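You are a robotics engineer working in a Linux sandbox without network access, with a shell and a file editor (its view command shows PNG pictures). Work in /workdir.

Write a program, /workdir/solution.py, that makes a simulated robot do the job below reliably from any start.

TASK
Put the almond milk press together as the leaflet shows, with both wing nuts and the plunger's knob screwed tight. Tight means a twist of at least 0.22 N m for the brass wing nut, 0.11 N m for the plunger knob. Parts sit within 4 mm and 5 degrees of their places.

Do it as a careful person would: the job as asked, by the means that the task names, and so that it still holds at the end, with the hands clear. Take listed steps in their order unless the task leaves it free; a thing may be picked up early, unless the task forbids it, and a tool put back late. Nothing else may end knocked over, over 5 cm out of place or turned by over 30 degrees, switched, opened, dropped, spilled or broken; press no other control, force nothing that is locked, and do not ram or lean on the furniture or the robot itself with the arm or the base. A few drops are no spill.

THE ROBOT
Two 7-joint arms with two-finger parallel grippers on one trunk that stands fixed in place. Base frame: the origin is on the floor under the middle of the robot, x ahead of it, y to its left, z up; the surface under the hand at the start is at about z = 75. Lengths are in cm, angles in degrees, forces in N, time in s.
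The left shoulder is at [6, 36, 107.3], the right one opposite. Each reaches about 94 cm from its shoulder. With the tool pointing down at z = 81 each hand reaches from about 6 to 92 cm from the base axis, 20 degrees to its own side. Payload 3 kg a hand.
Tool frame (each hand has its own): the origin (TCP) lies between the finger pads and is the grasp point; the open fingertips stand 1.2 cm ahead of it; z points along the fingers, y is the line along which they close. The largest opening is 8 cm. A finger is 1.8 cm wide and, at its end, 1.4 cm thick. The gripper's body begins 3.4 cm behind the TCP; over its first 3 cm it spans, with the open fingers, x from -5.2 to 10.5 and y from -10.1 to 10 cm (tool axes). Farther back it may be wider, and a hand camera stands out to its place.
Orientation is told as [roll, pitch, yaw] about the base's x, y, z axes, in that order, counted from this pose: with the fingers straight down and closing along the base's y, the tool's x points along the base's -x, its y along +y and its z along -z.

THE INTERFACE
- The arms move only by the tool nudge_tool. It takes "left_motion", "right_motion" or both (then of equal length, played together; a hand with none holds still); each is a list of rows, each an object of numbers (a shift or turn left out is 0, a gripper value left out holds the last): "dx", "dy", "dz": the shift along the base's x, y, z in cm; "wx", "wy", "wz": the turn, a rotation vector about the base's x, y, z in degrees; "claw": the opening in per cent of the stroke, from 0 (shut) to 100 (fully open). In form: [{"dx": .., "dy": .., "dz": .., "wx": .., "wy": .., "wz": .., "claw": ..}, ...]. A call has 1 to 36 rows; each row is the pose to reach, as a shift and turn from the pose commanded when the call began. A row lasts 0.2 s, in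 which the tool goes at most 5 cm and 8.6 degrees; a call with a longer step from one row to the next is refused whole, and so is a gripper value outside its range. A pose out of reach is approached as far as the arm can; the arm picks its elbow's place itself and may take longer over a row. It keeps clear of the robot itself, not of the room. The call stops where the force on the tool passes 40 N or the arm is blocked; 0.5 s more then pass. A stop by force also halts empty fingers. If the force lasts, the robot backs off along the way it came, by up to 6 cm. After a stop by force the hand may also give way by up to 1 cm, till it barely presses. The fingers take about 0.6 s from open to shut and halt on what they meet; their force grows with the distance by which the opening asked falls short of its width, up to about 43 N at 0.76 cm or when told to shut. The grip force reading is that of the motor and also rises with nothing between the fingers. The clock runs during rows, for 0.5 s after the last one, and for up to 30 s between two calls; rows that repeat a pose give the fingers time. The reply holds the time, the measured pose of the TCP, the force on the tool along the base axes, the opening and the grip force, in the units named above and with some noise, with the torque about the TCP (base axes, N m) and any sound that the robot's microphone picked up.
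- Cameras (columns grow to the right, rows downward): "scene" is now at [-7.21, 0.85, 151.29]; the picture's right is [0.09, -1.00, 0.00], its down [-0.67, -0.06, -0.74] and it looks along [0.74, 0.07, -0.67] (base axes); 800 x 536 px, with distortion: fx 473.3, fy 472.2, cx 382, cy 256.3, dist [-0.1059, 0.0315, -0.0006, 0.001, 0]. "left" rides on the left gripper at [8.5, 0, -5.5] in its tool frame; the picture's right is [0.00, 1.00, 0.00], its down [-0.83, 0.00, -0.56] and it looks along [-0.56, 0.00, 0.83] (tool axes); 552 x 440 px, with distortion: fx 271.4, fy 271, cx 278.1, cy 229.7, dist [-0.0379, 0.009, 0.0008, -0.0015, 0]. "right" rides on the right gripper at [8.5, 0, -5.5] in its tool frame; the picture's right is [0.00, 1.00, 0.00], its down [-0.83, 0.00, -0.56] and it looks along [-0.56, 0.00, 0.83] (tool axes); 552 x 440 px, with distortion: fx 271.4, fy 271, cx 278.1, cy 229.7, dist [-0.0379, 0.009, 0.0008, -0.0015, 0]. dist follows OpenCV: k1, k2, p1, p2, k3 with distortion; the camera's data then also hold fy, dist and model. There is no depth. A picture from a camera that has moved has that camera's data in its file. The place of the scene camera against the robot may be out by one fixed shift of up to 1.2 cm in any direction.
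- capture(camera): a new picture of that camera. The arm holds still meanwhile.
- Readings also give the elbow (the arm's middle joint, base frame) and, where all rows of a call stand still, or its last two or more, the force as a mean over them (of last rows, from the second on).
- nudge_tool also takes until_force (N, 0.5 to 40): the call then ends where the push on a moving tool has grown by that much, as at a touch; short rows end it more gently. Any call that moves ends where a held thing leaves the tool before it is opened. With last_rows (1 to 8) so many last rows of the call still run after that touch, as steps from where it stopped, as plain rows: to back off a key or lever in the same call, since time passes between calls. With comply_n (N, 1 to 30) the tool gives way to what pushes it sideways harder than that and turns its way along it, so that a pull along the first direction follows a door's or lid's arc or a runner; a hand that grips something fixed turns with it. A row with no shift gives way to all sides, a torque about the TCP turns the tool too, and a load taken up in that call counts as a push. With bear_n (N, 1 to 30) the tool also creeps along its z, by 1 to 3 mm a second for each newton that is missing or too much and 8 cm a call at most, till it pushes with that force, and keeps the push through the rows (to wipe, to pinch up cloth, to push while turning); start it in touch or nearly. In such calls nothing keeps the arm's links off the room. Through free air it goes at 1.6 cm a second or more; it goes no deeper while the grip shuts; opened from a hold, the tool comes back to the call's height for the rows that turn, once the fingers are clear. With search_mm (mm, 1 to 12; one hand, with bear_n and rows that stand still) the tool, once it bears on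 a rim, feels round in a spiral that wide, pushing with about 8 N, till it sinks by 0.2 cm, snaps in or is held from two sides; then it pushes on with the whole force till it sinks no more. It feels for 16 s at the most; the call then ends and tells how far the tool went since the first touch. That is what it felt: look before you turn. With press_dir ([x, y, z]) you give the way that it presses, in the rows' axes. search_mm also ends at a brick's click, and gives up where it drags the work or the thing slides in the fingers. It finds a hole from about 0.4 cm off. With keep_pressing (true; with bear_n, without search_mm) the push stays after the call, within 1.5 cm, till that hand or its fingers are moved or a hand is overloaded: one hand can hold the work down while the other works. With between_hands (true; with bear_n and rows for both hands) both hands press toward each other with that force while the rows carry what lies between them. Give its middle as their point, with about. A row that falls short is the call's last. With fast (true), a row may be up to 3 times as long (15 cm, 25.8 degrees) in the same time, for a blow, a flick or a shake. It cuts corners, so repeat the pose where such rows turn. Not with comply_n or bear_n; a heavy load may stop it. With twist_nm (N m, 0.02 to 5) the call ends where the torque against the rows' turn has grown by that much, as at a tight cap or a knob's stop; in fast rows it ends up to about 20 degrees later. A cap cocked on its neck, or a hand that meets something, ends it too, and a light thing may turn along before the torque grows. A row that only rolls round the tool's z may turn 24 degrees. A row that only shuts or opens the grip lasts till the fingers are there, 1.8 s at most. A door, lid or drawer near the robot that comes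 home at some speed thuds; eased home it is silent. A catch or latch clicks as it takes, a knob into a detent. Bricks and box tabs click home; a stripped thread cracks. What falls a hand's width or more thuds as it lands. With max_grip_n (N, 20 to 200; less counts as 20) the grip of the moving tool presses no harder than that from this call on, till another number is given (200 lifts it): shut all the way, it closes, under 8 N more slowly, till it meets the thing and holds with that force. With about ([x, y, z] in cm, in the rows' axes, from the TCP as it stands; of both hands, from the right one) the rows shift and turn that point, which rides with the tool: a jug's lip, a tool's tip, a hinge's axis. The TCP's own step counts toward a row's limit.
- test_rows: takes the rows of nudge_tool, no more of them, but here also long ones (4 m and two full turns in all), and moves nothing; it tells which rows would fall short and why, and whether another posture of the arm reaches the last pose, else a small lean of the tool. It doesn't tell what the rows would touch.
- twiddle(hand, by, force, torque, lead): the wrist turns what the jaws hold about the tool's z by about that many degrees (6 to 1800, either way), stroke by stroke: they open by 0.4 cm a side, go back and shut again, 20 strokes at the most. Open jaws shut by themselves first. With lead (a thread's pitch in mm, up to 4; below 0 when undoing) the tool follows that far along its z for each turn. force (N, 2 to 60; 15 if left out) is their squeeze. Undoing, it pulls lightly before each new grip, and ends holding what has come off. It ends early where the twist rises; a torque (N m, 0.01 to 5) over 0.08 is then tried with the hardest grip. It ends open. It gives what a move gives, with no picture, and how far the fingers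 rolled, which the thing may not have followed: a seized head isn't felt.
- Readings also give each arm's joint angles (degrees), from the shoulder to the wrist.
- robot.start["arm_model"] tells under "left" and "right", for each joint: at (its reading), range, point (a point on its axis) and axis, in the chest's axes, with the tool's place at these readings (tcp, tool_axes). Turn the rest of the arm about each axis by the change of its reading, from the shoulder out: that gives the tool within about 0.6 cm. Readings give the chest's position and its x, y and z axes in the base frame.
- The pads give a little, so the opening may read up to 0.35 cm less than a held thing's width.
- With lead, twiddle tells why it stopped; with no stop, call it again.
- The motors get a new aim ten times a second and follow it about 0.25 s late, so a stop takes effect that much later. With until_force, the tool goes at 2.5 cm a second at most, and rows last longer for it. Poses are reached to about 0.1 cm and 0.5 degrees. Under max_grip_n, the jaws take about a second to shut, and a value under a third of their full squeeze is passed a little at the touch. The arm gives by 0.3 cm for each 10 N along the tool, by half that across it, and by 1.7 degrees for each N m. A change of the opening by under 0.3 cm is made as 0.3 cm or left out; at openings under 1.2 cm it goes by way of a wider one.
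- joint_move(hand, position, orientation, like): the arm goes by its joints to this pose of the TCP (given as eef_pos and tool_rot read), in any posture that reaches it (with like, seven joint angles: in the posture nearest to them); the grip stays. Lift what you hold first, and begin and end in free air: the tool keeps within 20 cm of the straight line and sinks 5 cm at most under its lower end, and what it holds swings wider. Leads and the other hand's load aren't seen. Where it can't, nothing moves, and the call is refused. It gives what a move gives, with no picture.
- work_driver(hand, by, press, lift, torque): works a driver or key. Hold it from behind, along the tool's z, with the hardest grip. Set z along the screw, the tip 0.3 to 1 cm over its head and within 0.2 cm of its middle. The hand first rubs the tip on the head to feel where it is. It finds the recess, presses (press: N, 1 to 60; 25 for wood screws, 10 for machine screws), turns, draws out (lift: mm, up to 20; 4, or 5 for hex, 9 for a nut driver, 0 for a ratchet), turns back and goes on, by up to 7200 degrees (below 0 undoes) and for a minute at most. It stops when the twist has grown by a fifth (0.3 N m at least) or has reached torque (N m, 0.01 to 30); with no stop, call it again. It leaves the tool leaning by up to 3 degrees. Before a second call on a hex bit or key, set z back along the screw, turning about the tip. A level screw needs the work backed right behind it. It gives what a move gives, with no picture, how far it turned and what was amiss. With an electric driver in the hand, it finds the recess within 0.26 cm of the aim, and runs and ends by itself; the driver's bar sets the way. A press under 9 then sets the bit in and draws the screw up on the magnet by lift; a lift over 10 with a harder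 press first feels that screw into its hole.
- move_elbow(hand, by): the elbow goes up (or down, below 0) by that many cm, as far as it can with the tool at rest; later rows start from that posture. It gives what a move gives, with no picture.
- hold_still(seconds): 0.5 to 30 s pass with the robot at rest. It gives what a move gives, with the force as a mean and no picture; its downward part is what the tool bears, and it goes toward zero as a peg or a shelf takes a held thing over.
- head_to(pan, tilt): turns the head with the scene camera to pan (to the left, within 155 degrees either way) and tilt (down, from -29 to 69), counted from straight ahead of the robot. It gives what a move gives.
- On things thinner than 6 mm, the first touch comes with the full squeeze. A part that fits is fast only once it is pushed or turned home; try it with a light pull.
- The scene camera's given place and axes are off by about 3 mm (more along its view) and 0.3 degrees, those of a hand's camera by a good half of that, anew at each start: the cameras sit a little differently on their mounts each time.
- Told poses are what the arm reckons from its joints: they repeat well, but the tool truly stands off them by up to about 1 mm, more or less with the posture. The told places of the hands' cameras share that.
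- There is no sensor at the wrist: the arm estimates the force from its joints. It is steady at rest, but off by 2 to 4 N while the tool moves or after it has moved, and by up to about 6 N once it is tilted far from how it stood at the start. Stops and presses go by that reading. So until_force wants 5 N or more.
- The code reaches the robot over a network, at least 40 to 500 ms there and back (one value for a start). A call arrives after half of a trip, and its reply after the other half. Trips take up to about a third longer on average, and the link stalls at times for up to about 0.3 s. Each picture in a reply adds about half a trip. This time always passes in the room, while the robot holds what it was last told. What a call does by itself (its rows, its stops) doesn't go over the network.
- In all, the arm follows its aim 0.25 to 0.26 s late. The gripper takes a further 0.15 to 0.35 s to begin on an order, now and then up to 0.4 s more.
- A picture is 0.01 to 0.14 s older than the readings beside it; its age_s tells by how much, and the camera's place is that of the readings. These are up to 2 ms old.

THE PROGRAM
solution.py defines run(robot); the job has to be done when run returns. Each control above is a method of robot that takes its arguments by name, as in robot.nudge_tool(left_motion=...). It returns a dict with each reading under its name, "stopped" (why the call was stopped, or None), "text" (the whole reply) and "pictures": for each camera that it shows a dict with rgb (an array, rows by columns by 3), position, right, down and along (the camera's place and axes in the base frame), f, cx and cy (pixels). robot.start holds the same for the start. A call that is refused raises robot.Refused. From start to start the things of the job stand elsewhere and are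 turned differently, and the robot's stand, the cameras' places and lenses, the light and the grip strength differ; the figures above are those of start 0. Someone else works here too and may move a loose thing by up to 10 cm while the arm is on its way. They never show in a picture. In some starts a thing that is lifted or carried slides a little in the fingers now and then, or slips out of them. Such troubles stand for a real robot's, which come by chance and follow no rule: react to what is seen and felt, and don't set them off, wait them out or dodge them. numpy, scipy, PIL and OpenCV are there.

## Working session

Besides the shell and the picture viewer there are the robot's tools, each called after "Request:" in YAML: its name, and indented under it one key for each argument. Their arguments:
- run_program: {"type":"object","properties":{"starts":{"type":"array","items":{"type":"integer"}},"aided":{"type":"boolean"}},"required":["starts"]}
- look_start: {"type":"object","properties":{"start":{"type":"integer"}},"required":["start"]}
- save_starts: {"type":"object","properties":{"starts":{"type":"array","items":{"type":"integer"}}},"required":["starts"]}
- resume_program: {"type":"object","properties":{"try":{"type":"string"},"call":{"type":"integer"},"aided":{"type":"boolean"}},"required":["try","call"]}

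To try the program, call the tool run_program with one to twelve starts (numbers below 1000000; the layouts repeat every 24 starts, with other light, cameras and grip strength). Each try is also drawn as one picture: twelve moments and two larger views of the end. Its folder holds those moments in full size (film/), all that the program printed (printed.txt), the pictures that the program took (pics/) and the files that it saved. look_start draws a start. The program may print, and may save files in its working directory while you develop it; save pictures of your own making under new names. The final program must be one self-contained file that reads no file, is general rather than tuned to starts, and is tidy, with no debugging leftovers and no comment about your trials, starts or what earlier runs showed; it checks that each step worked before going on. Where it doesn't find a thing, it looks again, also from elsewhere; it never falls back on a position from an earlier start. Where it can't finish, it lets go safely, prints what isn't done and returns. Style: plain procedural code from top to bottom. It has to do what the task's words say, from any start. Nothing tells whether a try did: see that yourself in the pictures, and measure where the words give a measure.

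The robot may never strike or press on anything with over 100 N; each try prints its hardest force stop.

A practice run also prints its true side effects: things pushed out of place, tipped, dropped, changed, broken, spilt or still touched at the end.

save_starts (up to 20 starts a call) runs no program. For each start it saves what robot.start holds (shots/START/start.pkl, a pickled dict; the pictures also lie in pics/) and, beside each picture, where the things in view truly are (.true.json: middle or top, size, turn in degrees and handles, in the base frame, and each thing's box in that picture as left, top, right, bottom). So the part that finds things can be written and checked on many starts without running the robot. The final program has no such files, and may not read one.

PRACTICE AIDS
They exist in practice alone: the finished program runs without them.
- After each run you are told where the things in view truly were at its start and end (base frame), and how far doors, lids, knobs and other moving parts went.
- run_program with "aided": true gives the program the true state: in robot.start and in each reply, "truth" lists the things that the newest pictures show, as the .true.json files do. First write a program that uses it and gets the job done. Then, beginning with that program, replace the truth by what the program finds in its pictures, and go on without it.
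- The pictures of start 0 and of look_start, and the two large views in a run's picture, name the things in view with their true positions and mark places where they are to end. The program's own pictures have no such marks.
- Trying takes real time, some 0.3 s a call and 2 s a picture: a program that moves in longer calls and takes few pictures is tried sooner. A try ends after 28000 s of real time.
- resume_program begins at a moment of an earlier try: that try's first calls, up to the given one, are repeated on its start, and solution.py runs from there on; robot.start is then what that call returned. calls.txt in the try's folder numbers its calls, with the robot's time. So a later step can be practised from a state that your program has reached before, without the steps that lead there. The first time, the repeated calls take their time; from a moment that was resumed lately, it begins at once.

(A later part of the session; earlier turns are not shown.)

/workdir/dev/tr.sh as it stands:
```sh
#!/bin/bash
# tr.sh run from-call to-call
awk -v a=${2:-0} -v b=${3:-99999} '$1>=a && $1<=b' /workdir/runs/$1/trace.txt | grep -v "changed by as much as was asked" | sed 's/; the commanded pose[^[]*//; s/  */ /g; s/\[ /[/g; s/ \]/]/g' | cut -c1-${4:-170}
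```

Request:
run_program:
  starts: [130,134,142,143,144,145,146,147,148,149,150,151]
  aided: true

```text
start 130: the program ran to its end; ended at 1130 s after 667 calls; force stops 0; side effects: none; picture: runs/044_start130/film.png
truly, at the start (base frame, cm): press base middle [75.6, 4.3, 84.0], turned -91.0 degrees; milk bowl middle [80.6, 27.7, 78.2], turned -90.0 degrees; white sieve stand middle [67.4, 22.9, 77.0], turned -26.0 degrees; sieve disc middle [60.2, 1.6, 75.8], turned -47.0 degrees; perforated cylinder middle [58.0, -14.4, 79.3], turned 39.0 degrees; plunger middle [83.5, -37.8, 84.4], turned -170.0 degrees; walnut crossbar middle [69.0, 52.4, 76.3], turned 16.0 degrees; black spacer sleeve middle [76.8, 38.0, 82.4], turned -90.0 degrees; black spacer sleeve middle [74.7, -25.4, 82.4], turned -84.0 degrees; plunger knob middle [64.7, -30.6, 77.8], turned -131.0 degrees; brass wing nut middle [58.3, 36.5, 75.8], turned -4.0 degrees; brass wing nut middle [72.3, -14.3, 76.8], turned -116.0 degrees; drying board middle [73.8, 34.5, 76.5], turned -90.0 degrees; drying board middle [75.1, -24.8, 76.5], turned -84.0 degrees
truly, at the end (base frame, cm): press base middle [75.7, 4.4, 84.0], turned -91.0 degrees; milk bowl middle [75.8, 4.4, 79.4], turned -124.0 degrees; white sieve stand middle [75.8, 4.5, 78.6], turned -53.0 degrees; perforated cylinder middle [75.7, 4.4, 82.7], turned 141.0 degrees; plunger middle [75.8, 4.4, 87.4], turned 119.0 degrees; walnut crossbar middle [75.7, 4.5, 90.8], turned -92.0 degrees; black spacer sleeve middle [75.9, 12.3, 83.6], turned -35.0 degrees; black spacer sleeve middle [75.4, -3.4, 83.6], turned -86.0 degrees; plunger knob middle [75.8, 4.4, 96.4], turned -146.0 degrees; brass wing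 nut middle [75.9, 12.2, 92.6], turned -24.0 degrees; brass wing nut middle [75.5, -3.4, 92.6], turned 160.0 degrees
The press is put together.

start 134: the program ran to its end; ended at 1491 s after 728 calls; force stops 2, the hardest at 53 N; side effects: none; picture: runs/044_start134/film.png
truly, at the start (base frame, cm): press base middle [65.5, -5.6, 84.0], turned -99.0 degrees; milk bowl middle [76.0, 15.1, 78.2], turned -4.0 degrees; white sieve stand middle [60.2, 12.7, 77.0], turned -14.0 degrees; sieve disc middle [50.5, -25.7, 76.8], turned 174.0 degrees; perforated cylinder middle [67.0, -23.2, 79.7], turned 81.0 degrees; plunger middle [82.2, -38.7, 83.9], turned -57.0 degrees; walnut crossbar middle [69.6, 43.1, 76.3], turned -19.0 degrees; black spacer sleeve middle [66.8, 28.0, 82.4], turned -90.0 degrees; black spacer sleeve middle [63.5, -36.5, 82.4], turned -81.0 degrees; plunger knob middle [53.3, -44.7, 77.8], turned 124.0 degrees; brass wing nut middle [48.5, -1.6, 75.8], turned 73.0 degrees; brass wing nut middle [68.4, -50.8, 75.8], turned -8.0 degrees; drying board middle [63.9, -35.9, 76.5], turned -81.0 degrees; drying board middle [63.8, 24.5, 76.5], turned -90.0 degrees; lid middle [93.5, 22.5, 84.9], turned -75.0 degrees; carob jar middle [93.5, 22.5, 80.1], turned -75.0 degrees
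truly, at the end (base frame, cm): press base middle [65.6, -5.6, 84.0], turned -99.0 degrees; milk bowl middle [65.6, -5.7, 79.4], turned -20.0 degrees; white sieve stand middle [65.7, -5.6, 78.6], turned -133.0 degrees; perforated cylinder middle [65.7, -5.6, 82.7], turned 79.0 degrees; plunger middle [65.6, -5.6, 87.4], turned 71.0 degrees; walnut crossbar middle [65.6, -5.7, 90.8], turned -100.0 degrees; black spacer sleeve middle [66.8, 2.0, 83.6], turned -54.0 degrees; black spacer sleeve middle [64.3, -13.4, 83.6], turned -9.0 degrees; plunger knob middle [65.6, -5.6, 96.4], turned -6.0 degrees; brass wing nut middle [66.8, 2.1, 92.6], turned -47.0 degrees; brass wing nut middle [64.4, -13.3, 92.6], turned 177.0 degrees; drying board middle [63.9, -35.9, 76.5], turned -81.0 degrees
The press is put together.

start 142: the program ran to its end; ended at 1138 s after 621 calls; force stops 0; side effects: none; picture: runs/044_start142/film.png
truly, at the start (base frame, cm): press base middle [70.3, -5.4, 84.0], turned -95.0 degrees; milk bowl middle [79.8, 13.7, 78.2], turned 176.0 degrees; white sieve stand middle [61.0, 17.3, 77.0], turned 0.0 degrees; sieve disc middle [65.5, -27.1, 76.8], turned 112.0 degrees; perforated cylinder middle [82.2, -24.5, 79.7], turned -12.0 degrees; plunger middle [73.9, -47.0, 84.4], turned -81.0 degrees; walnut crossbar middle [70.8, 42.4, 75.8], turned 175.0 degrees; black spacer sleeve middle [71.8, 28.0, 82.4], turned -90.0 degrees; black spacer sleeve middle [68.2, -35.4, 82.4], turned -89.0 degrees; plunger knob middle [62.6, -50.8, 76.8], turned -35.0 degrees; brass wing nut middle [67.0, 7.5, 75.8], turned 0.0 degrees; brass wing nut middle [52.7, -6.8, 75.8], turned -91.0 degrees; drying board middle [68.7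, -34.9, 76.5], turned -89.0 degrees; drying board middle [68.8, 24.5, 76.5], turned -90.0 degrees
truly, at the end (base frame, cm): press base middle [70.4, -5.4, 84.0], turned -96.0 degrees; milk bowl middle [70.5, -5.5, 79.4], turned 157.0 degrees; white sieve stand middle [70.4, -5.4, 78.6], turned -55.0 degrees; perforated cylinder middle [70.4, -5.5, 82.7], turned 74.0 degrees; plunger middle [70.4, -5.5, 87.4], turned -171.0 degrees; walnut crossbar middle [70.4, -5.5, 90.8], turned 84.0 degrees; black spacer sleeve middle [71.1, 2.3, 83.6], turned -53.0 degrees; black spacer sleeve middle [69.6, -13.3, 83.6], turned -107.0 degrees; plunger knob middle [70.4, -5.5, 96.4], turned -6.0 degrees; brass wing nut middle [71.1, 2.3, 92.6], turned 151.0 degrees; brass wing nut middle [69.6, -13.2, 92.6], turned 178.0 degrees
The press is put together.

start 143: the program ran to its end; ended at 1350 s after 698 calls; force stops 0; side effects: none; picture: runs/044_start143/film.png
truly, at the start (base frame, cm): press base middle [70.0, -10.0, 84.0], turned -90.0 degrees; milk bowl middle [75.6, 12.7, 78.2], turned -90.0 degrees; white sieve stand middle [56.6, -15.3, 76.0], turned -1.0 degrees; sieve disc middle [66.7, -29.7, 76.8], turned -122.0 degrees; perforated cylinder middle [82.9, -11.5, 78.7], turned -74.0 degrees; plunger middle [57.4, -58.1, 83.4], turned -80.0 degrees; walnut crossbar middle [76.9, 35.9, 76.4], turned 166.0 degrees; black spacer sleeve middle [71.8, 23.0, 82.4], turned -90.0 degrees; black spacer sleeve middle [68.6, -39.8, 82.4], turned -89.0 degrees; plunger knob middle [76.2, -34.4, 77.8], turned 27.0 degrees; brass wing nut middle [55.9, -1.5, 75.8], turned -153.0 degrees; brass wing nut middle [66.5, -56.2, 75.8], turned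 -146.0 degrees; drying board middle [68.8, 19.5, 76.5], turned -90.0 degrees; drying board middle [69.1, -39.3, 76.5], turned -89.0 degrees
truly, at the end (base frame, cm): press base middle [69.9, -10.0, 84.0], turned -90.0 degrees; milk bowl middle [69.8, -10.0, 79.4], turned -136.0 degrees; white sieve stand middle [69.9, -9.9, 78.6], turned 131.0 degrees; perforated cylinder middle [69.9, -10.0, 82.7], turned 56.0 degrees; plunger middle [69.9, -10.1, 87.4], turned -135.0 degrees; walnut crossbar middle [69.9, -9.9, 90.8], turned 90.0 degrees; black spacer sleeve middle [69.9, -2.1, 83.6], turned -89.0 degrees; black spacer sleeve middle [69.9, -17.8, 83.6], turned -124.0 degrees; plunger knob middle [69.9, -10.1, 96.4], turned -114.0 degrees; brass wing nut middle [69.9, -2.2, 92.6], turned 143.0 degrees; brass wing nut middle [69.9, -17.8, 92.6], turned 175.0 degrees
The press is put together.

start 144: the program ran to its end; ended at 1354 s after 738 calls; force stops 0; side effects: none; picture: runs/044_start144/film.png
truly, at the start (base frame, cm): press base middle [75.0, 5.0, 84.0], turned -90.0 degrees; milk bowl middle [80.6, 27.7, 78.2], turned -90.0 degrees; white sieve stand middle [66.0, 27.3, 77.0], turned 0.0 degrees; sieve disc middle [66.0, -44.5, 75.8], turned 88.0 degrees; perforated cylinder middle [87.5, -21.1, 79.7], turned 116.0 degrees; plunger middle [60.3, -11.0, 83.9], turned 165.0 degrees; walnut crossbar middle [67.0, 52.5, 76.4], turned 158.0 degrees; black spacer sleeve middle [76.8, 38.0, 82.4], turned -90.0 degrees; black spacer sleeve middle [74.4, -26.1, 82.4], turned -86.0 degrees; plunger knob middle [61.5, -33.4, 77.8], turned -41.0 degrees; brass wing nut middle [81.7, 49.3, 75.9], turned 78.0 degrees; brass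 wing nut middle [84.9, 1.0, 75.8], turned 142.0 degrees; drying board middle [74.8, -25.6, 76.5], turned -86.0 degrees; drying board middle [73.8, 34.5, 76.5], turned -90.0 degrees
truly, at the end (base frame, cm): press base middle [72.9, 6.1, 84.0], turned -91.0 degrees; milk bowl middle [72.9, 6.2, 79.4], turned -133.0 degrees; white sieve stand middle [73.0, 6.2, 78.6], turned -147.0 degrees; sieve disc middle [73.0, 6.2, 79.6], turned 73.0 degrees; perforated cylinder middle [73.0, 6.1, 82.7], turned 90.0 degrees; plunger middle [73.0, 6.2, 87.4], turned 88.0 degrees; walnut crossbar middle [72.9, 6.1, 90.8], turned 89.0 degrees; black spacer sleeve middle [73.1, 13.9, 83.6], turned -41.0 degrees; black spacer sleeve middle [72.8, -1.7, 83.6], turned -142.0 degrees; plunger knob middle [73.0, 6.2, 96.4], turned -109.0 degrees; brass wing nut middle [73.0, 13.9, 92.6], turned -39.0 degrees; brass wing nut middle [72.8, -1.7, 92.6], turned 105.0 degrees
The press is put together.

start 145: the program ran to its end; ended at 1718 s after 749 calls; force stops 0; side effects: none; picture: runs/044_start145/film.png
truly, at the start (base frame, cm): press base middle [70.0, -5.0, 84.0], turned -90.0 degrees; milk bowl middle [81.2, 13.4, 78.2], turned 6.0 degrees; white sieve stand middle [61.0, 17.3, 77.0], turned 0.0 degrees; sieve disc middle [82.5, -39.3, 76.8], turned -175.0 degrees; perforated cylinder middle [56.1, -9.1, 78.7], turned -121.0 degrees; plunger middle [76.6, -28.2, 84.4], turned 93.0 degrees; walnut crossbar middle [68.8, 35.5, 76.8], turned 0.0 degrees; black spacer sleeve middle [71.8, 28.0, 82.4], turned -90.0 degrees; black spacer sleeve middle [68.3, -35.0, 82.4], turned -90.0 degrees; plunger knob middle [63.6, -53.5, 76.8], turned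 55.0 degrees; brass wing nut middle [56.2, 8.0, 75.8], turned 81.0 degrees; brass wing nut middle [66.7, -18.9, 75.7], turned -156.0 degrees; drying board middle [68.8, -34.5, 76.5], turned -90.0 degrees; drying board middle [68.8, 24.5, 76.5], turned -90.0 degrees; lid middle [98.5, 22.5, 84.9], turned -75.0 degrees
truly, at the end (base frame, cm): press base middle [70.0, -5.0, 84.0], turned -91.0 degrees; milk bowl middle [70.1, -5.0, 79.4], turned -18.0 degrees; white sieve stand middle [70.1, -5.1, 78.6], turned -140.0 degrees; sieve disc middle [70.1, -5.0, 79.6], turned -61.0 degrees; perforated cylinder middle [70.1, -5.1, 82.7], turned 160.0 degrees; plunger middle [70.2, -5.1, 87.4], turned -51.0 degrees; walnut crossbar middle [70.1, -5.1, 90.8], turned -91.0 degrees; black spacer sleeve middle [70.1, 2.8, 83.6], turned -41.0 degrees; black spacer sleeve middle [69.9, -12.9, 83.6], turned -135.0 degrees; plunger knob middle [70.2, -5.1, 96.4], turned 47.0 degrees; brass wing nut middle [70.1, 2.7, 92.6], turned -41.0 degrees; brass wing nut middle [70.0, -12.8, 92.6], turned 168.0 degrees
The press is put together.

start 146: the program ran to its end; ended at 1043 s after 610 calls; force stops 0; side effects: none; picture: runs/044_start146/film.png
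truly, at the start (base frame, cm): press base middle [69.2, 0.7, 84.0], turned -90.0 degrees; milk bowl middle [75.6, 22.7, 78.2], turned -90.0 degrees; white sieve stand middle [61.0, 22.3, 77.0], turned 0.0 degrees; sieve disc middle [58.3, -16.3, 76.8], turned -88.0 degrees; perforated cylinder middle [76.9, -16.2, 79.7], turned -73.0 degrees; plunger middle [87.3, -33.8, 83.8], turned 12.0 degrees; walnut crossbar middle [68.8, 40.5, 76.8], turned 0.0 degrees; black spacer sleeve middle [71.8, 33.0, 82.4], turned -90.0 degrees; black spacer sleeve middle [68.3, -30.0, 82.4], turned -90.0 degrees; plunger knob middle [52.1, -30.4, 76.8], turned -94.0 degrees; brass wing nut middle [76.8, 33.6, 76.8], turned -54.0 degrees; brass wing nut middle [60.4, -48.0, 75.8], turned 100.0 degrees; drying board middle [68.8, 29.5, 76.5], turned -90.0 degrees; drying board middle [68.8, -29.5, 76.5], turned -90.0 degrees
truly, at the end (base frame, cm): press base middle [65.4, 1.7, 84.0], turned -121.0 degrees; milk bowl middle [65.5, 1.6, 79.4], turned -138.0 degrees; white sieve stand middle [65.5, 1.6, 78.6], turned -80.0 degrees; perforated cylinder middle [65.5, 1.6, 82.7], turned -39.0 degrees; plunger middle [65.5, 1.6, 87.4], turned -149.0 degrees; walnut crossbar middle [65.4, 1.6, 90.8], turned -121.0 degrees; black spacer sleeve middle [69.4, 8.3, 83.6], turned 114.0 degrees; black spacer sleeve middle [61.4, -5.1, 83.6], turned -98.0 degrees; plunger knob middle [65.5, 1.6, 96.4], turned -77.0 degrees; brass wing nut middle [69.4, 8.4, 92.6], turned -88.0 degrees; brass wing nut middle [61.4, -5.1, 92.6], turned 138.0 degrees
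The press is put together.

start 147: the program ran to its end; ended at 292 s after 157 calls; force stops 0; side effects: none; picture: runs/044_start147/film.png
truly, at the start (base frame, cm): press base middle [63.8, -4.3, 84.0], turned -87.0 degrees; milk bowl middle [69.8, 17.1, 78.2], turned -90.0 degrees; white sieve stand middle [55.2, 16.7, 77.0], turned 0.0 degrees; sieve disc middle [71.1, -29.3, 76.8], turned 147.0 degrees; perforated cylinder middle [72.0, -50.8, 79.2], turned 106.0 degrees; plunger middle [55.0, -28.8, 84.4], turned -104.0 degrees; walnut crossbar middle [58.9, 43.1, 75.8], turned -168.0 degrees; black spacer sleeve middle [65.9, 27.4, 82.4], turned -90.0 degrees; black spacer sleeve middle [64.3, -34.9, 82.4], turned -82.0 degrees; plunger knob middle [63.0, -43.4, 77.8], turned -68.0 degrees; brass wing nut middle [59.2, 8.6, 75.9], turned 14.0 degrees; brass wing nut middle [79.0, -40.0, 76.8], turned -109.0 degrees; drying board middle [62.9, 23.9, 76.5], turned -90.0 degrees; drying board middle [64.7, -34.3, 76.5], turned -82.0 degrees
truly, at the end (base frame, cm): press base middle [63.8, -4.3, 84.0], turned -87.0 degrees; milk bowl middle [63.8, -4.3, 79.4], turned -177.0 degrees; white sieve stand middle [63.8, -4.5, 78.6], turned 48.0 degrees; sieve disc middle [63.9, -4.4, 79.6], turned -84.0 degrees; perforated cylinder middle [80.2, -11.4, 78.9], turned 30.0 degrees; plunger middle [54.9, -28.9, 84.4], turned -103.0 degrees; walnut crossbar middle [58.9, 43.1, 75.8], turned -168.0 degrees; black spacer sleeve middle [65.9, 27.4, 82.4], turned -90.0 degrees; black spacer sleeve middle [64.3, -34.9, 82.4], turned -82.0 degrees; plunger knob middle [63.0, -43.4, 77.8], turned -68.0 degrees; brass wing nut middle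 [59.2, 8.6, 75.9], turned 14.0 degrees; brass wing nut middle [79.0, -40.0, 76.8], turned -109.0 degrees; drying board middle [64.7, -34.3, 76.5], turned -82.0 degrees
Stopped: found no way to take the cylinder. Not done: cylinder, plunger, sleeve 1, sleeve 2, crossbar, nut 1, nut 2, knob.

start 148: the program ran to its end; ended at 1114 s after 615 calls; force stops 0; side effects: none; picture: runs/044_start148/film.png
truly, at the start (base frame, cm): press base middle [70.5, -0.1, 84.0], turned -64.0 degrees; milk bowl middle [75.6, 22.7, 78.2], turned -90.0 degrees; white sieve stand middle [61.0, 22.3, 77.0], turned 0.0 degrees; sieve disc middle [56.3, -23.2, 76.8], turned 51.0 degrees; perforated cylinder middle [86.9, -37.4, 79.2], turned -94.0 degrees; plunger middle [76.8, -47.6, 83.8], turned 0.0 degrees; walnut crossbar middle [68.8, 40.5, 76.8], turned 0.0 degrees; black spacer sleeve middle [71.8, 33.0, 82.4], turned -90.0 degrees; black spacer sleeve middle [68.3, -30.0, 82.4], turned -90.0 degrees; plunger knob middle [64.6, -47.8, 76.8], turned 109.0 degrees; brass wing nut middle [51.7, 19.5, 75.8], turned 117.0 degrees; brass wing nut middle [77.6, -26.4, 76.8], turned 65.0 degrees; drying board middle [68.8, -29.5, 76.5], turned -90.0 degrees; drying board middle [68.8, 29.5, 76.5], turned -90.0 degrees
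truly, at the end (base frame, cm): press base middle [70.5, -0.1, 84.0], turned -64.0 degrees; milk bowl middle [70.6, -0.1, 79.4], turned -88.0 degrees; white sieve stand middle [70.7, 0.0, 78.6], turned -98.0 degrees; perforated cylinder middle [70.6, 0.0, 82.7], turned 1.0 degrees; plunger middle [70.6, -0.1, 87.4], turned -145.0 degrees; walnut crossbar middle [70.5, -0.1, 90.8], turned -63.0 degrees; black spacer sleeve middle [67.1, 6.8, 83.6], turned -118.0 degrees; black spacer sleeve middle [74.0, -7.2, 83.6], turned 74.0 degrees; plunger knob middle [70.6, -0.1, 96.4], turned 9.0 degrees; brass wing nut middle [67.1, 6.9, 92.6], turned -43.0 degrees; brass wing nut middle [73.9, -7.1, 92.6], turned 167.0 degrees
The press is put together.

start 149: the program ran to its end; ended at 1285 s after 676 calls; force stops 0; side effects: none; picture: runs/044_start149/film.png
truly, at the start (base frame, cm): press base middle [63.4, -5.6, 84.0], turned -94.0 degrees; milk bowl middle [75.4, 12.9, 78.2], turned -95.0 degrees; white sieve stand middle [60.7, 11.8, 77.0], turned 95.0 degrees; sieve disc middle [72.2, -49.7, 76.6], turned -35.0 degrees; perforated cylinder middle [78.0, -18.2, 79.2], turned 74.0 degrees; plunger middle [78.2, -34.9, 84.4], turned 112.0 degrees; walnut crossbar middle [71.5, 40.1, 76.5], turned -172.0 degrees; black spacer sleeve middle [66.8, 28.0, 82.4], turned -90.0 degrees; black spacer sleeve middle [63.3, -35.0, 82.4], turned -90.0 degrees; plunger knob middle [52.3, -45.4, 77.8], turned -78.0 degrees; brass wing nut middle [48.5, 13.6, 76.2], turned 31.0 degrees; brass wing nut middle [59.4, -41.8, 76.8], turned -147.0 degrees; drying board middle [63.8, -34.5, 76.5], turned -90.0 degrees; drying board middle [63.8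, 24.5, 76.5], turned -90.0 degrees
truly, at the end (base frame, cm): press base middle [63.3, -5.6, 84.0], turned -96.0 degrees; milk bowl middle [63.3, -5.6, 79.4], turned -93.0 degrees; white sieve stand middle [63.4, -5.6, 78.6], turned 50.0 degrees; sieve disc middle [63.4, -5.5, 79.6], turned 132.0 degrees; perforated cylinder middle [63.4, -5.6, 82.7], turned 95.0 degrees; plunger middle [63.5, -5.6, 87.4], turned -124.0 degrees; walnut crossbar middle [63.3, -5.6, 90.8], turned 84.0 degrees; black spacer sleeve middle [64.0, 2.1, 83.6], turned -67.0 degrees; black spacer sleeve middle [62.5, -13.3, 83.6], turned -109.0 degrees; plunger knob middle [63.5, -5.6, 96.4], turned 51.0 degrees; brass wing nut middle [64.1, 2.1, 92.6], turned 15.0 degrees; brass wing nut middle [62.5, -13.4, 92.6], turned -163.0 degrees; drying board middle [63.8, -34.5, 76.5], turned -90.0 degrees
The press is put together.

start 150: the program ran to its end; ended at 1272 s after 767 calls; force stops 0; side effects: none; picture: runs/044_start150/film.png
truly, at the start (base frame, cm): press base middle [70.0, 0.0, 84.0], turned -90.0 degrees; milk bowl middle [75.6, 22.7, 78.2], turned -90.0 degrees; white sieve stand middle [55.4, 4.1, 76.0], turned 122.0 degrees; sieve disc middle [56.1, -39.3, 76.8], turned 148.0 degrees; perforated cylinder middle [82.2, -10.7, 78.7], turned -5.0 degrees; plunger middle [79.4, -34.0, 84.4], turned -44.0 degrees; walnut crossbar middle [68.8, 40.5, 76.8], turned 0.0 degrees; black spacer sleeve middle [71.8, 33.0, 82.4], turned -90.0 degrees; black spacer sleeve middle [68.3, -30.0, 82.4], turned -90.0 degrees; plunger knob middle [68.5, -39.7, 77.8], turned 23.0 degrees; brass wing nut middle [52.8, 38.8, 75.7], turned -58.0 degrees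; brass wing nut middle [51.3, -22.9, 75.8], turned -74.0 degrees; drying board middle [68.8, -29.5, 76.5], turned -90.0 degrees; drying board middle [68.8, 29.5, 76.5], turned -90.0 degrees
truly, at the end (base frame, cm): press base middle [70.1, 0.0, 84.0], turned -90.0 degrees; milk bowl middle [70.1, 0.0, 79.4], turned -141.0 degrees; white sieve stand middle [70.1, 0.0, 78.6], turned 32.0 degrees; sieve disc middle [70.1, 0.0, 79.6], turned -110.0 degrees; perforated cylinder middle [70.1, -0.1, 82.7], turned -19.0 degrees; plunger middle [70.2, -0.1, 87.4], turned 32.0 degrees; walnut crossbar middle [70.1, 0.0, 90.8], turned -90.0 degrees; black spacer sleeve middle [70.1, 7.8, 83.6], turned -67.0 degrees; black spacer sleeve middle [70.0, -7.8, 83.6], turned 30.0 degrees; plunger knob middle [70.2, -0.1, 96.4], turned -174.0 degrees; brass wing nut middle [70.1, 7.8, 92.6], turned 39.0 degrees; brass wing nut middle [70.0, -7.8, 92.6], turned -6.0 degrees
The press is put together.

start 151: the program ran to its end; ended at 1055 s after 631 calls; force stops 0; side effects: none; picture: runs/044_start151/film.png
truly, at the start (base frame, cm): press base middle [75.0, -15.0, 84.0], turned -90.0 degrees; milk bowl middle [85.6, 2.4, 78.2], turned 91.0 degrees; white sieve stand middle [66.0, 7.3, 77.0], turned 0.0 degrees; sieve disc middle [61.1, -12.1, 75.8], turned -125.0 degrees; perforated cylinder middle [88.1, -37.8, 79.7], turned 165.0 degrees; plunger middle [62.5, -46.6, 84.4], turned -104.0 degrees; walnut crossbar middle [67.4, 33.0, 75.8], turned 0.0 degrees; black spacer sleeve middle [76.8, 18.0, 82.4], turned -90.0 degrees; black spacer sleeve middle [73.3, -45.0, 82.4], turned -90.0 degrees; plunger knob middle [70.9, -38.1, 77.8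], turned 102.0 degrees; brass wing nut middle [61.9, 27.8, 76.8], turned -154.0 degrees; brass wing nut middle [91.1, -46.4, 75.8], turned 48.0 degrees; drying board middle [73.8, 14.5, 76.5], turned -90.0 degrees; drying board middle [73.8, -44.5, 76.5], turned -90.0 degrees
truly, at the end (base frame, cm): press base middle [74.9, -15.1, 84.0], turned -91.0 degrees; milk bowl middle [75.0, -15.0, 79.4], turned 78.0 degrees; white sieve stand middle [75.0, -15.1, 78.6], turned 116.0 degrees; perforated cylinder middle [75.0, -15.1, 82.7], turned -163.0 degrees; plunger middle [75.0, -15.2, 87.4], turned 116.0 degrees; walnut crossbar middle [74.9, -15.2, 90.8], turned -91.0 degrees; black spacer sleeve middle [75.0, -7.3, 83.6], turned -27.0 degrees; black spacer sleeve middle [74.8, -22.9, 83.6], turned -105.0 degrees; plunger knob middle [75.0, -15.2, 96.4], turned 113.0 degrees; brass wing nut middle [75.0, -7.3, 92.6], turned -30.0 degrees; brass wing nut middle [74.8, -22.9, 92.6], turned 153.0 degrees
The press is put together.
```

```bash
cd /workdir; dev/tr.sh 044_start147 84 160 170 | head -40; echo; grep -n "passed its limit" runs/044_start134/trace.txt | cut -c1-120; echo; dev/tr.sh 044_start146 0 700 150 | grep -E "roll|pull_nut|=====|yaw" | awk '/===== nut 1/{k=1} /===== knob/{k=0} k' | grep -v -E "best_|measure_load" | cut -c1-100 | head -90
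```

```text
 84 159.3 feel_down of 2.00 short 0.53 F[0.0, 0.3, 0.2] stop
 84 159.3 insert -> True
 87 162.0 locate_press True s0.51 press@[63.9 -4.3 84.1] t0 e[0.09 0. 0.06] T0 yaw 93.3
 87 162.0 check_seated True s0.67 disc@[63.9 -4.3 79.6] t1 e[0.04 0.08 -0.] T0 off [0.1 0.01 0.]
 87 162.0 ===== cylinder
 87 162.0 best_pick cylinder cost 0.8 right [75.4 -49.8 82.6] slant 4 span 61 swing -3 bend 41 roll 59 goals 1
 92 174.9 locate True s0.79 cylinder@[72. -50.8 79.3] t8 e[0.01 0.04 0.05] T8
 92 174.9 best_pick cylinder cost 0.2 right [75.5 -49.6 82.7] slant 5 span 61 swing -3 bend 40 roll 57 goals 1
 99 184.2 measure_load True s0.34 w0.32 cylinder@[72.3 -51. 82.5] t3 e[-0. -0. 0.7] T4 grip [0.37 -3.68 4.04 -0.11 0.01 -0.99]
 99 184.2 best_goal final True right [60.4 -3.8 86.8] slant 6 span 53 swing 8 bend 36 roll -55
 101 191.2 ! right {} stopped in row 19 (right hand): the held thing left the tool['heard: thud'] F [0.6, 0.7, -1.5] z 103.72
 101 191.2 cross_over FAILED at right [66.5 -22.1 103.7] slant 3 span 55 swing 2 bend 57 roll -10 for right [60.4 -3.8 90.2] slant 6 span 53 swing 8 bend 40 roll -54
 101 191.2 hover -> False
 107 197.6 find cylinder s0.63 [80. -11.5 78.9] t90
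 107 197.6 search -> None
 107 197.6 best_pick cylinder cost inf - goals 1
 107 197.6 best_pick cylinder cost inf - goals 5
 113 209.5 locate True s0.60 cylinder@[80.2 -11.4 78.9] t89 e[-0.03 0.04 -0.03] T90
 113 209.5 best_pick cylinder cost inf - goals 1
 113 209.5 best_pick cylinder cost inf - goals 5
 119 219.3 find cylinder s0.59 [80.2 -11.4 78.9] t89
 119 219.3 search -> None
 119 219.3 best_pick cylinder cost inf - goals 1
 119 219.3 best_pick cylinder cost inf - goals 5
 125 231.3 locate True s0.62 cylinder@[80.2 -11.4 78.9] t90 e[-0.03 0.04 -0.01] T90
 125 231.3 best_pick cylinder cost inf - goals 1
 125 231.3 best_pick cylinder cost inf - goals 5
 131 240.8 find cylinder s0.58 [80.2 -11.4 78.9] t90
 131 240.8 search -> None
 131 240.8 best_pick cylinder cost inf - goals 1
 131 240.8 best_pick cylinder cost inf - goals 5
 137 252.8 locate True s0.60 cylinder@[80.2 -11.3 78.9] t90 e[-0.01 0.06 -0.03] T90
 137 252.8 best_pick cylinder cost inf - goals 1
 137 252.8 best_pick cylinder cost inf - goals 5
 143 262.8 find cylinder s0.54 [80.2 -11.4 78.9] t90
 143 262.8 search -> None
 143 262.8 best_pick cylinder cost inf - goals 1
 143 262.8 best_pick cylinder cost inf - goals 5
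 149 274.6 locate True s0.62 cylinder@[80.2 -11.4 78.9] t90 e[-0.03 0.03 -0.02] T90
 149 274.6 best_pick cylinder cost inf - goals 1

170: 264  553.6    ! left {} stopped in row 9 (left hand): the force on the tool passed its limit at 53 N (the readings 
183: 285  611.7    ! left {} stopped in row 10 (left hand): the force on the tool passed its limit at 48 N (the readings

 205 334.4 ===== nut 1
 222 382.0 locate_press True s0.57 press@[69. 0.9 84.1] t0 e[-0.15 0.23 0.06] T0 yaw 89.9
 225 385.4 locate_press True s0.59 press@[69. 0.9 84.1] t0 e[-0.15 0.22 0.06] T0 yaw 89.8
 233 395.6 locate_press True s0.62 press@[69. 0.9 84.1] t0 e[-0.18 0.23 0.06] T0 yaw 89.8
 237 403.4 locate_press True s0.61 press@[69. 0.8 84.1] t0 e[-0.19 0.08 0.06] T0 yaw 89.9
 241 408.3 roll -54 Mz -0.01 g 0.1 w 4.97 Fz -0.1 z 97.90
 247 416.3 roll -49 Mz 0.24 g 1.3 w 2.10 Fz -0.2 z 93.96
 249 422.8 roll -205 Mz 0.34 g 0.5 w 2.13 Fz -0.3 z 93.87
 251 429.3 roll -205 Mz -0.01 g 0.9 w 2.20 Fz 0.5 z 93.83
 253 435.8 roll -206 Mz 0.21 g 1.0 w 2.13 Fz -0.5 z 93.75
 255 443.7 roll -206 Mz 0.26 g 1.6 w 2.13 Fz -0.5 z 93.71
 257 450.1 roll -205 Mz 0.20 g 1.8 w 2.13 Fz -1.1 z 93.72
 259 456.2 roll -205 Mz 0.15 g 0.6 w 2.13 Fz -0.3 z 93.60
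 261 462.8 roll -206 Mz 0.22 g 0.8 w 2.13 Fz 0.4 z 93.52
 263 469.8 roll -205 Mz 0.25 g 0.0 w 2.10 Fz -0.5 z 93.52
 279 488.1 roll -9 Mz 0.13 g 1.1 w 2.13 Fz 0.0 z 93.44
 295 507.2 roll -9 Mz 0.25 g 1.0 w 2.13 Fz 0.2 z 93.48
 311 526.1 roll -9 Mz 0.12 g 0.6 w 2.13 Fz 0.6 z 93.41
 327 545.8 roll -9 Mz 0.08 g 0.1 w 2.13 Fz 0.3 z 93.41
 331 553.0 roll -14 Mz 0.40 g 9.4 w 2.03 Fz 0.1 z 93.45
 332 554.0 roll -2 Mz 0.61 g 9.3 w 2.03 Fz -1.2 z 93.45
 333 554.9 roll -2 Mz 0.64 g 10.3 w 2.03 Fz -1.1 z 93.45
 334 555.9 roll -2 Mz 0.53 g 11.2 w 2.06 Fz -0.5 z 93.45
 334 555.9 pull_nut_tight -> True
 340 561.8 locate_press True s0.63 press@[69.1 0.7 84.1] t0 e[-0.06 0.11 0.06] T0 yaw 88.8
 340 561.8 ===== nut 2
 356 593.6 locate_press True s0.64 press@[69.2 0.7 84.1] t0 e[-0.04 0.09 0.06] T0 yaw 89.0
 359 597.0 locate_press True s0.64 press@[69.2 0.7 84.1] t0 e[-0.02 0.11 0.06] T0 yaw 88.9
 366 605.0 locate_press True s0.67 press@[69.2 0.7 84.1] t0 e[-0.02 -0.03 0.06] T0 yaw 88.8
 370 613.1 locate_press True s0.55 press@[69.1 0.9 84.1] t0 e[-0.07 0.17 0.06] T0 yaw 88.9
 380 626.7 roll -155 Mz 0.26 g 0.4 w 2.10 Fz 0.3 z 93.89
 382 633.0 roll -205 Mz 0.21 g 0.6 w 2.10 Fz -0.1 z 93.85
 384 640.1 roll -206 Mz 0.33 g 1.3 w 2.13 Fz -0.2 z 93.80
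 386 647.4 roll -205 Mz 0.13 g 0.0 w 2.13 Fz 0.2 z 93.63
 388 654.3 roll -205 Mz 0.31 g 0.7 w 2.13 Fz 0.9 z 93.66
 390 660.8 roll -206 Mz 0.15 g 1.3 w 2.10 Fz -0.5 z 93.62
 392 667.1 roll -206 Mz 0.17 g 0.3 w 2.10 Fz 0.1 z 93.57
 394 673.4 roll -205 Mz 0.22 g 0.2 w 2.13 Fz -0.1 z 93.49
 396 679.7 roll -206 Mz 0.20 g 0.8 w 2.13 Fz 0.5 z 93.44
 412 701.1 roll -9 Mz 0.25 g 0.9 w 2.13 Fz 0.4 z 93.42
 428 721.2 roll -9 Mz 0.14 g 0.7 w 2.13 Fz 0.7 z 93.39
 444 740.9 roll -9 Mz 0.14 g 0.5 w 2.10 Fz 0.9 z 93.41
 453 754.0 roll -14 Mz 0.40 g 19.7 w 1.65 Fz -0.5 z 93.38
 454 755.0 roll -2 Mz 0.06 g 0.1 w 2.06 Fz 0.0 z 93.40
 455 755.9 roll -2 Mz 0.15 g 0.1 w 2.06 Fz 0.1 z 93.35
 456 756.9 roll -2 Mz 0.18 g 0.1 w 2.06 Fz -0.4 z 93.36
 457 757.8 roll -2 Mz 0.34 g 2.9 w 2.13 Fz -0.7 z 93.36
 459 761.4 roll -2 STOP Mz 0.27 g 0.1 w 2.06 Fz 0.8 z 93.38
 460 762.3 roll -2 Mz 0.20 g 0.1 w 2.06 Fz -0.9 z 93.41
 461 763.3 roll -2 Mz 0.25 g 0.1 w 2.06 Fz -0.5 z 93.41
 462 764.2 roll -2 Mz 0.34 g 2.4 w 2.13 Fz 0.4 z 93.41
 464 767.8 roll -2 STOP Mz 0.09 g 0.0 w 2.13 Fz -0.9 z 93.41
 464 767.8 pull_nut_tight -> False
 465 768.9 roll -14 STOP Mz 0.13 g 6.9 w 2.03 Fz -0.4 z 93.42
 466 769.8 roll -2 Mz 0.35 g 8.8 w 2.06 Fz -0.3 z 93.42
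 467 770.8 roll -2 Mz 0.56 g 10.6 w 2.10 Fz -0.5 z 93.41
 468 772.3 roll -2 Mz 0.24 g 0.0 w 2.10 Fz -0.8 z 93.42
 469 773.2 roll -2 Mz 0.20 g 0.1 w 2.10 Fz -2.4 z 93.43
 470 774.2 roll -2 Mz 0.18 g 0.2 w 2.13 Fz -0.6 z 93.44
 471 775.1 roll -2 Mz 0.22 g 0.7 w 2.13 Fz 0.1 z 93.43
 472 776.1 roll -2 Mz 0.27 g 0.2 w 2.13 Fz -0.5 z 93.43
 473 777.5 roll -2 Mz 0.45 g 18.6 w 1.61 Fz -1.2 z 93.42
 474 778.5 roll -2 Mz 0.14 g 0.1 w 2.10 Fz 0.1 z 93.47
 475 779.5 roll -2 Mz 0.17 g 0.1 w 2.10 Fz 0.0 z 93.46
 476 780.4 roll -2 Mz 0.19 g 1.0 w 2.10 Fz 0.0 z 93.48
 477 781.4 roll -2 Mz 0.27 g 1.9 w 2.13 Fz 1.4 z 93.48
 478 782.9 roll -2 Mz 0.61 g 15.7 w 2.06 Fz 0.2 z 93.45
 479 783.9 roll -2 Mz 0.78 g 14.8 w 2.06 Fz 1.4 z 93.47
 479 783.9 pull_nut_tight -> True
 485 789.9 locate_press True s0.53 press@[65.4 1.9 84.1] t0 e[-0.01 0.28 0.06] T0 yaw 59.1
```

```bash
cd /workdir; ls; ls dev; ls -d */ | tail -30; wc -l src/*.py
```

```text
dev
pics
runs
shots
solution.py
src
start0
an.sh
base.py
build.sh
drops.py
e1.py
e2.py
e3.py
e4.py
e5.py
ed.py
geo.py
lib.py
mk.sh
one.py
ortho.py
pics.py
solution_033.py
solution_039.py
solution_043.py
src_before_low
sweep.py
t1.py
t10.py
t11.py
t12.py
t13.py
t14.py
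t15.py
t16.py
t17.py
t18.py
t19.py
t2.py
t3.py
t4.py
t5.py
t6.py
t7.py
t8.py
t9.py
tr.sh
trace.py
truth.py
tt.py
x0.py
x1.py
x2.py
x3.py
x4.py
dev/
pics/
runs/
shots/
src/
start0/
    72 src/00_head.py
   188 src/10_shapes.py
   163 src/20_fit.py
    81 src/30_arm.py
   158 src/40_robot.py
   231 src/45_find.py
   330 src/50_plan.py
   201 src/60_track.py
   400 src/70_job.py
   169 src/80_screw.py
    41 src/90_run.py
  2034 total
```

```bash
cd /workdir; cat dev/tr.sh; cat dev/an.sh; cat dev/build.sh; cat dev/mk.sh
```

```text
#!/bin/bash
# tr.sh run from-call to-call
awk -v a=${2:-0} -v b=${3:-99999} '$1>=a && $1<=b' /workdir/runs/$1/trace.txt | grep -v "changed by as much as was asked" | sed 's/; the commanded pose[^[]*//; s/  */ /g; s/\[ /[/g; s/ \]/]/g' | cut -c1-${4:-170}
#!/bin/bash
# an.sh run: the unusual lines of a trace
/workdir/dev/tr.sh $1 ${2:-0} ${3:-99999} 999 | python3 -c "
import sys,re
for l in sys.stdin:
    l=l.rstrip(); keep=any(w in l for w in ('False','FAILED','!','none','inf','STUCK','Trace','search','notice','aside','put_down','level_nut','route','File','Error'))
    if 'twist_nm' in l: keep=False
    m=re.search(r' s(0\.\d\d) ',l)
    if m and float(m.group(1))<0.36 and 'find' not in l: keep=True
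    m=re.search(r' e\[([^\]]*)\]',l)
    if m and max(abs(float(x)) for x in m.group(1).split())>0.3: keep=True
    if '=====' in l: print(l.split()[0]+':'+l.split('=====')[1].replace(' ',''),end=' ')
    elif keep: print('\n'+l[:150],end=' ')
print()
"
#!/bin/bash
# build.sh [extra file]: concatenates the sources (and a trial script) into solution.py
cat /workdir/src/*.py "$@" > /workdir/solution.py
#!/bin/bash
# mk.sh RUN TAG [files]: builds a trial that resumes at RUN's checkpoint TAG; prints the call number
run=$1; tag=$2; shift; shift
/workdir/dev/build.sh /workdir/dev/trace.py "$@"
python3 - "$run" "$tag" <<'P'
import glob,pickle,sys
d=sorted(glob.glob('/workdir/runs/'+sys.argv[1]))[-1]; T=pickle.load(open(d+'/trace.pkl','rb'))
s=[s for s in T['states'] if s['tag']==sys.argv[2]][0]
open('/workdir/solution.py','a').write('RESUME='+repr(pickle.dumps((s,T['fix'],T['cast'])))+'\n'); print(d,'call',s['call'])
P
```

```bash
cd /workdir; dev/tr.sh 044_start134 255 290 200; ls runs | tail -14
```

```text
 255 519.8 locate_press True s0.72 press@[65.6 -5.4 84.1] t0 e[0.04 0.19 0.06] T0 yaw 81.0
 255 519.8 check_seated False s0.15 nut 1@[66.9 2.3 93.4] t1 e[-3.41 -3.05 17.59] T90 off [-0.02 -0.05 0.]
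 261 529.1 find nut 1 s0.51 [70.3 5.5 75.8] t93
 261 529.1 search -> None
 261 529.1 best_pick nut 1 cost inf - goals 1
 261 529.1 best_pick nut 1 cost 20.2 left [70. 6.2 77.] slant 28 span 62 swing -42 bend 44 roll -111 goals 48
 264 553.6 ! left {} stopped in row 9 (left hand): the force on the tool passed its limit at 53 N (the readings are from after the stop)[] F [0.2, -1.1, 0.2] z 84.77
 264 553.6 best_pick nut 1 cost inf - goals 1
 264 553.6 best_pick nut 1 cost 19.6 left [70. 6.2 77.] slant 28 span 62 swing -42 bend 44 roll -111 goals 48
 268 558.5 find nut 1 s0.21 [69. 5. 75.8] t120
 268 558.5 find nut 1 s0.21 [69. 5. 75.8] t120
 268 558.5 locate True s0.22 nut 1@[70.4 5.5 75.8] t90 e[0.06 0.24 0.] T90
 268 558.5 best_pick nut 1 cost inf - goals 1
 268 558.5 best_pick nut 1 cost inf - goals 49
 275 576.1 ! left {} stopped in row 4 (left hand): the held thing left the tool[] F [0.4, -0.1, -2.0] z 79.42
 282 587.5 find nut 1 s0.55 [68.8 5.5 75.8] t85
 282 587.5 search -> None
 282 587.5 best_pick nut 1 cost inf - goals 1
 282 587.5 best_pick nut 1 cost 15.5 left [68.9 6.1 77.] slant 28 span 61 swing -44 bend 42 roll -112 goals 48
 285 611.7 ! left {} stopped in row 10 (left hand): the force on the tool passed its limit at 48 N (the readings are from after the stop)[] F [-0.7, -0.4, 0.1] z 84.89
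 285 611.7 best_pick nut 1 cost inf - goals 1
 285 611.7 best_pick nut 1 cost 14.9 left [68.9 6.1 77.] slant 28 span 61 swing -44 bend 42 roll -112 goals 48
 289 616.5 find nut 1 s0.21 [69.5 5.3 75.8] t85
 289 616.5 find nut 1 s0.21 [69.5 5.3 75.8] t85
 289 616.5 locate True s0.26 nut 1@[68.9 5.5 75.8] t90 e[0.12 0.28 -0.01] T90
 289 616.5 best_pick nut 1 cost inf - goals 1
 289 616.5 best_pick nut 1 cost 15.3 left [69. 6.1 77.] slant 28 span 61 swing -44 bend 41 roll -111 goals 48
043_start140
043_start141
044_start130
044_start134
044_start142
044_start143
044_start144
044_start145
044_start146
044_start147
044_start148
044_start149
044_start150
044_start151
```

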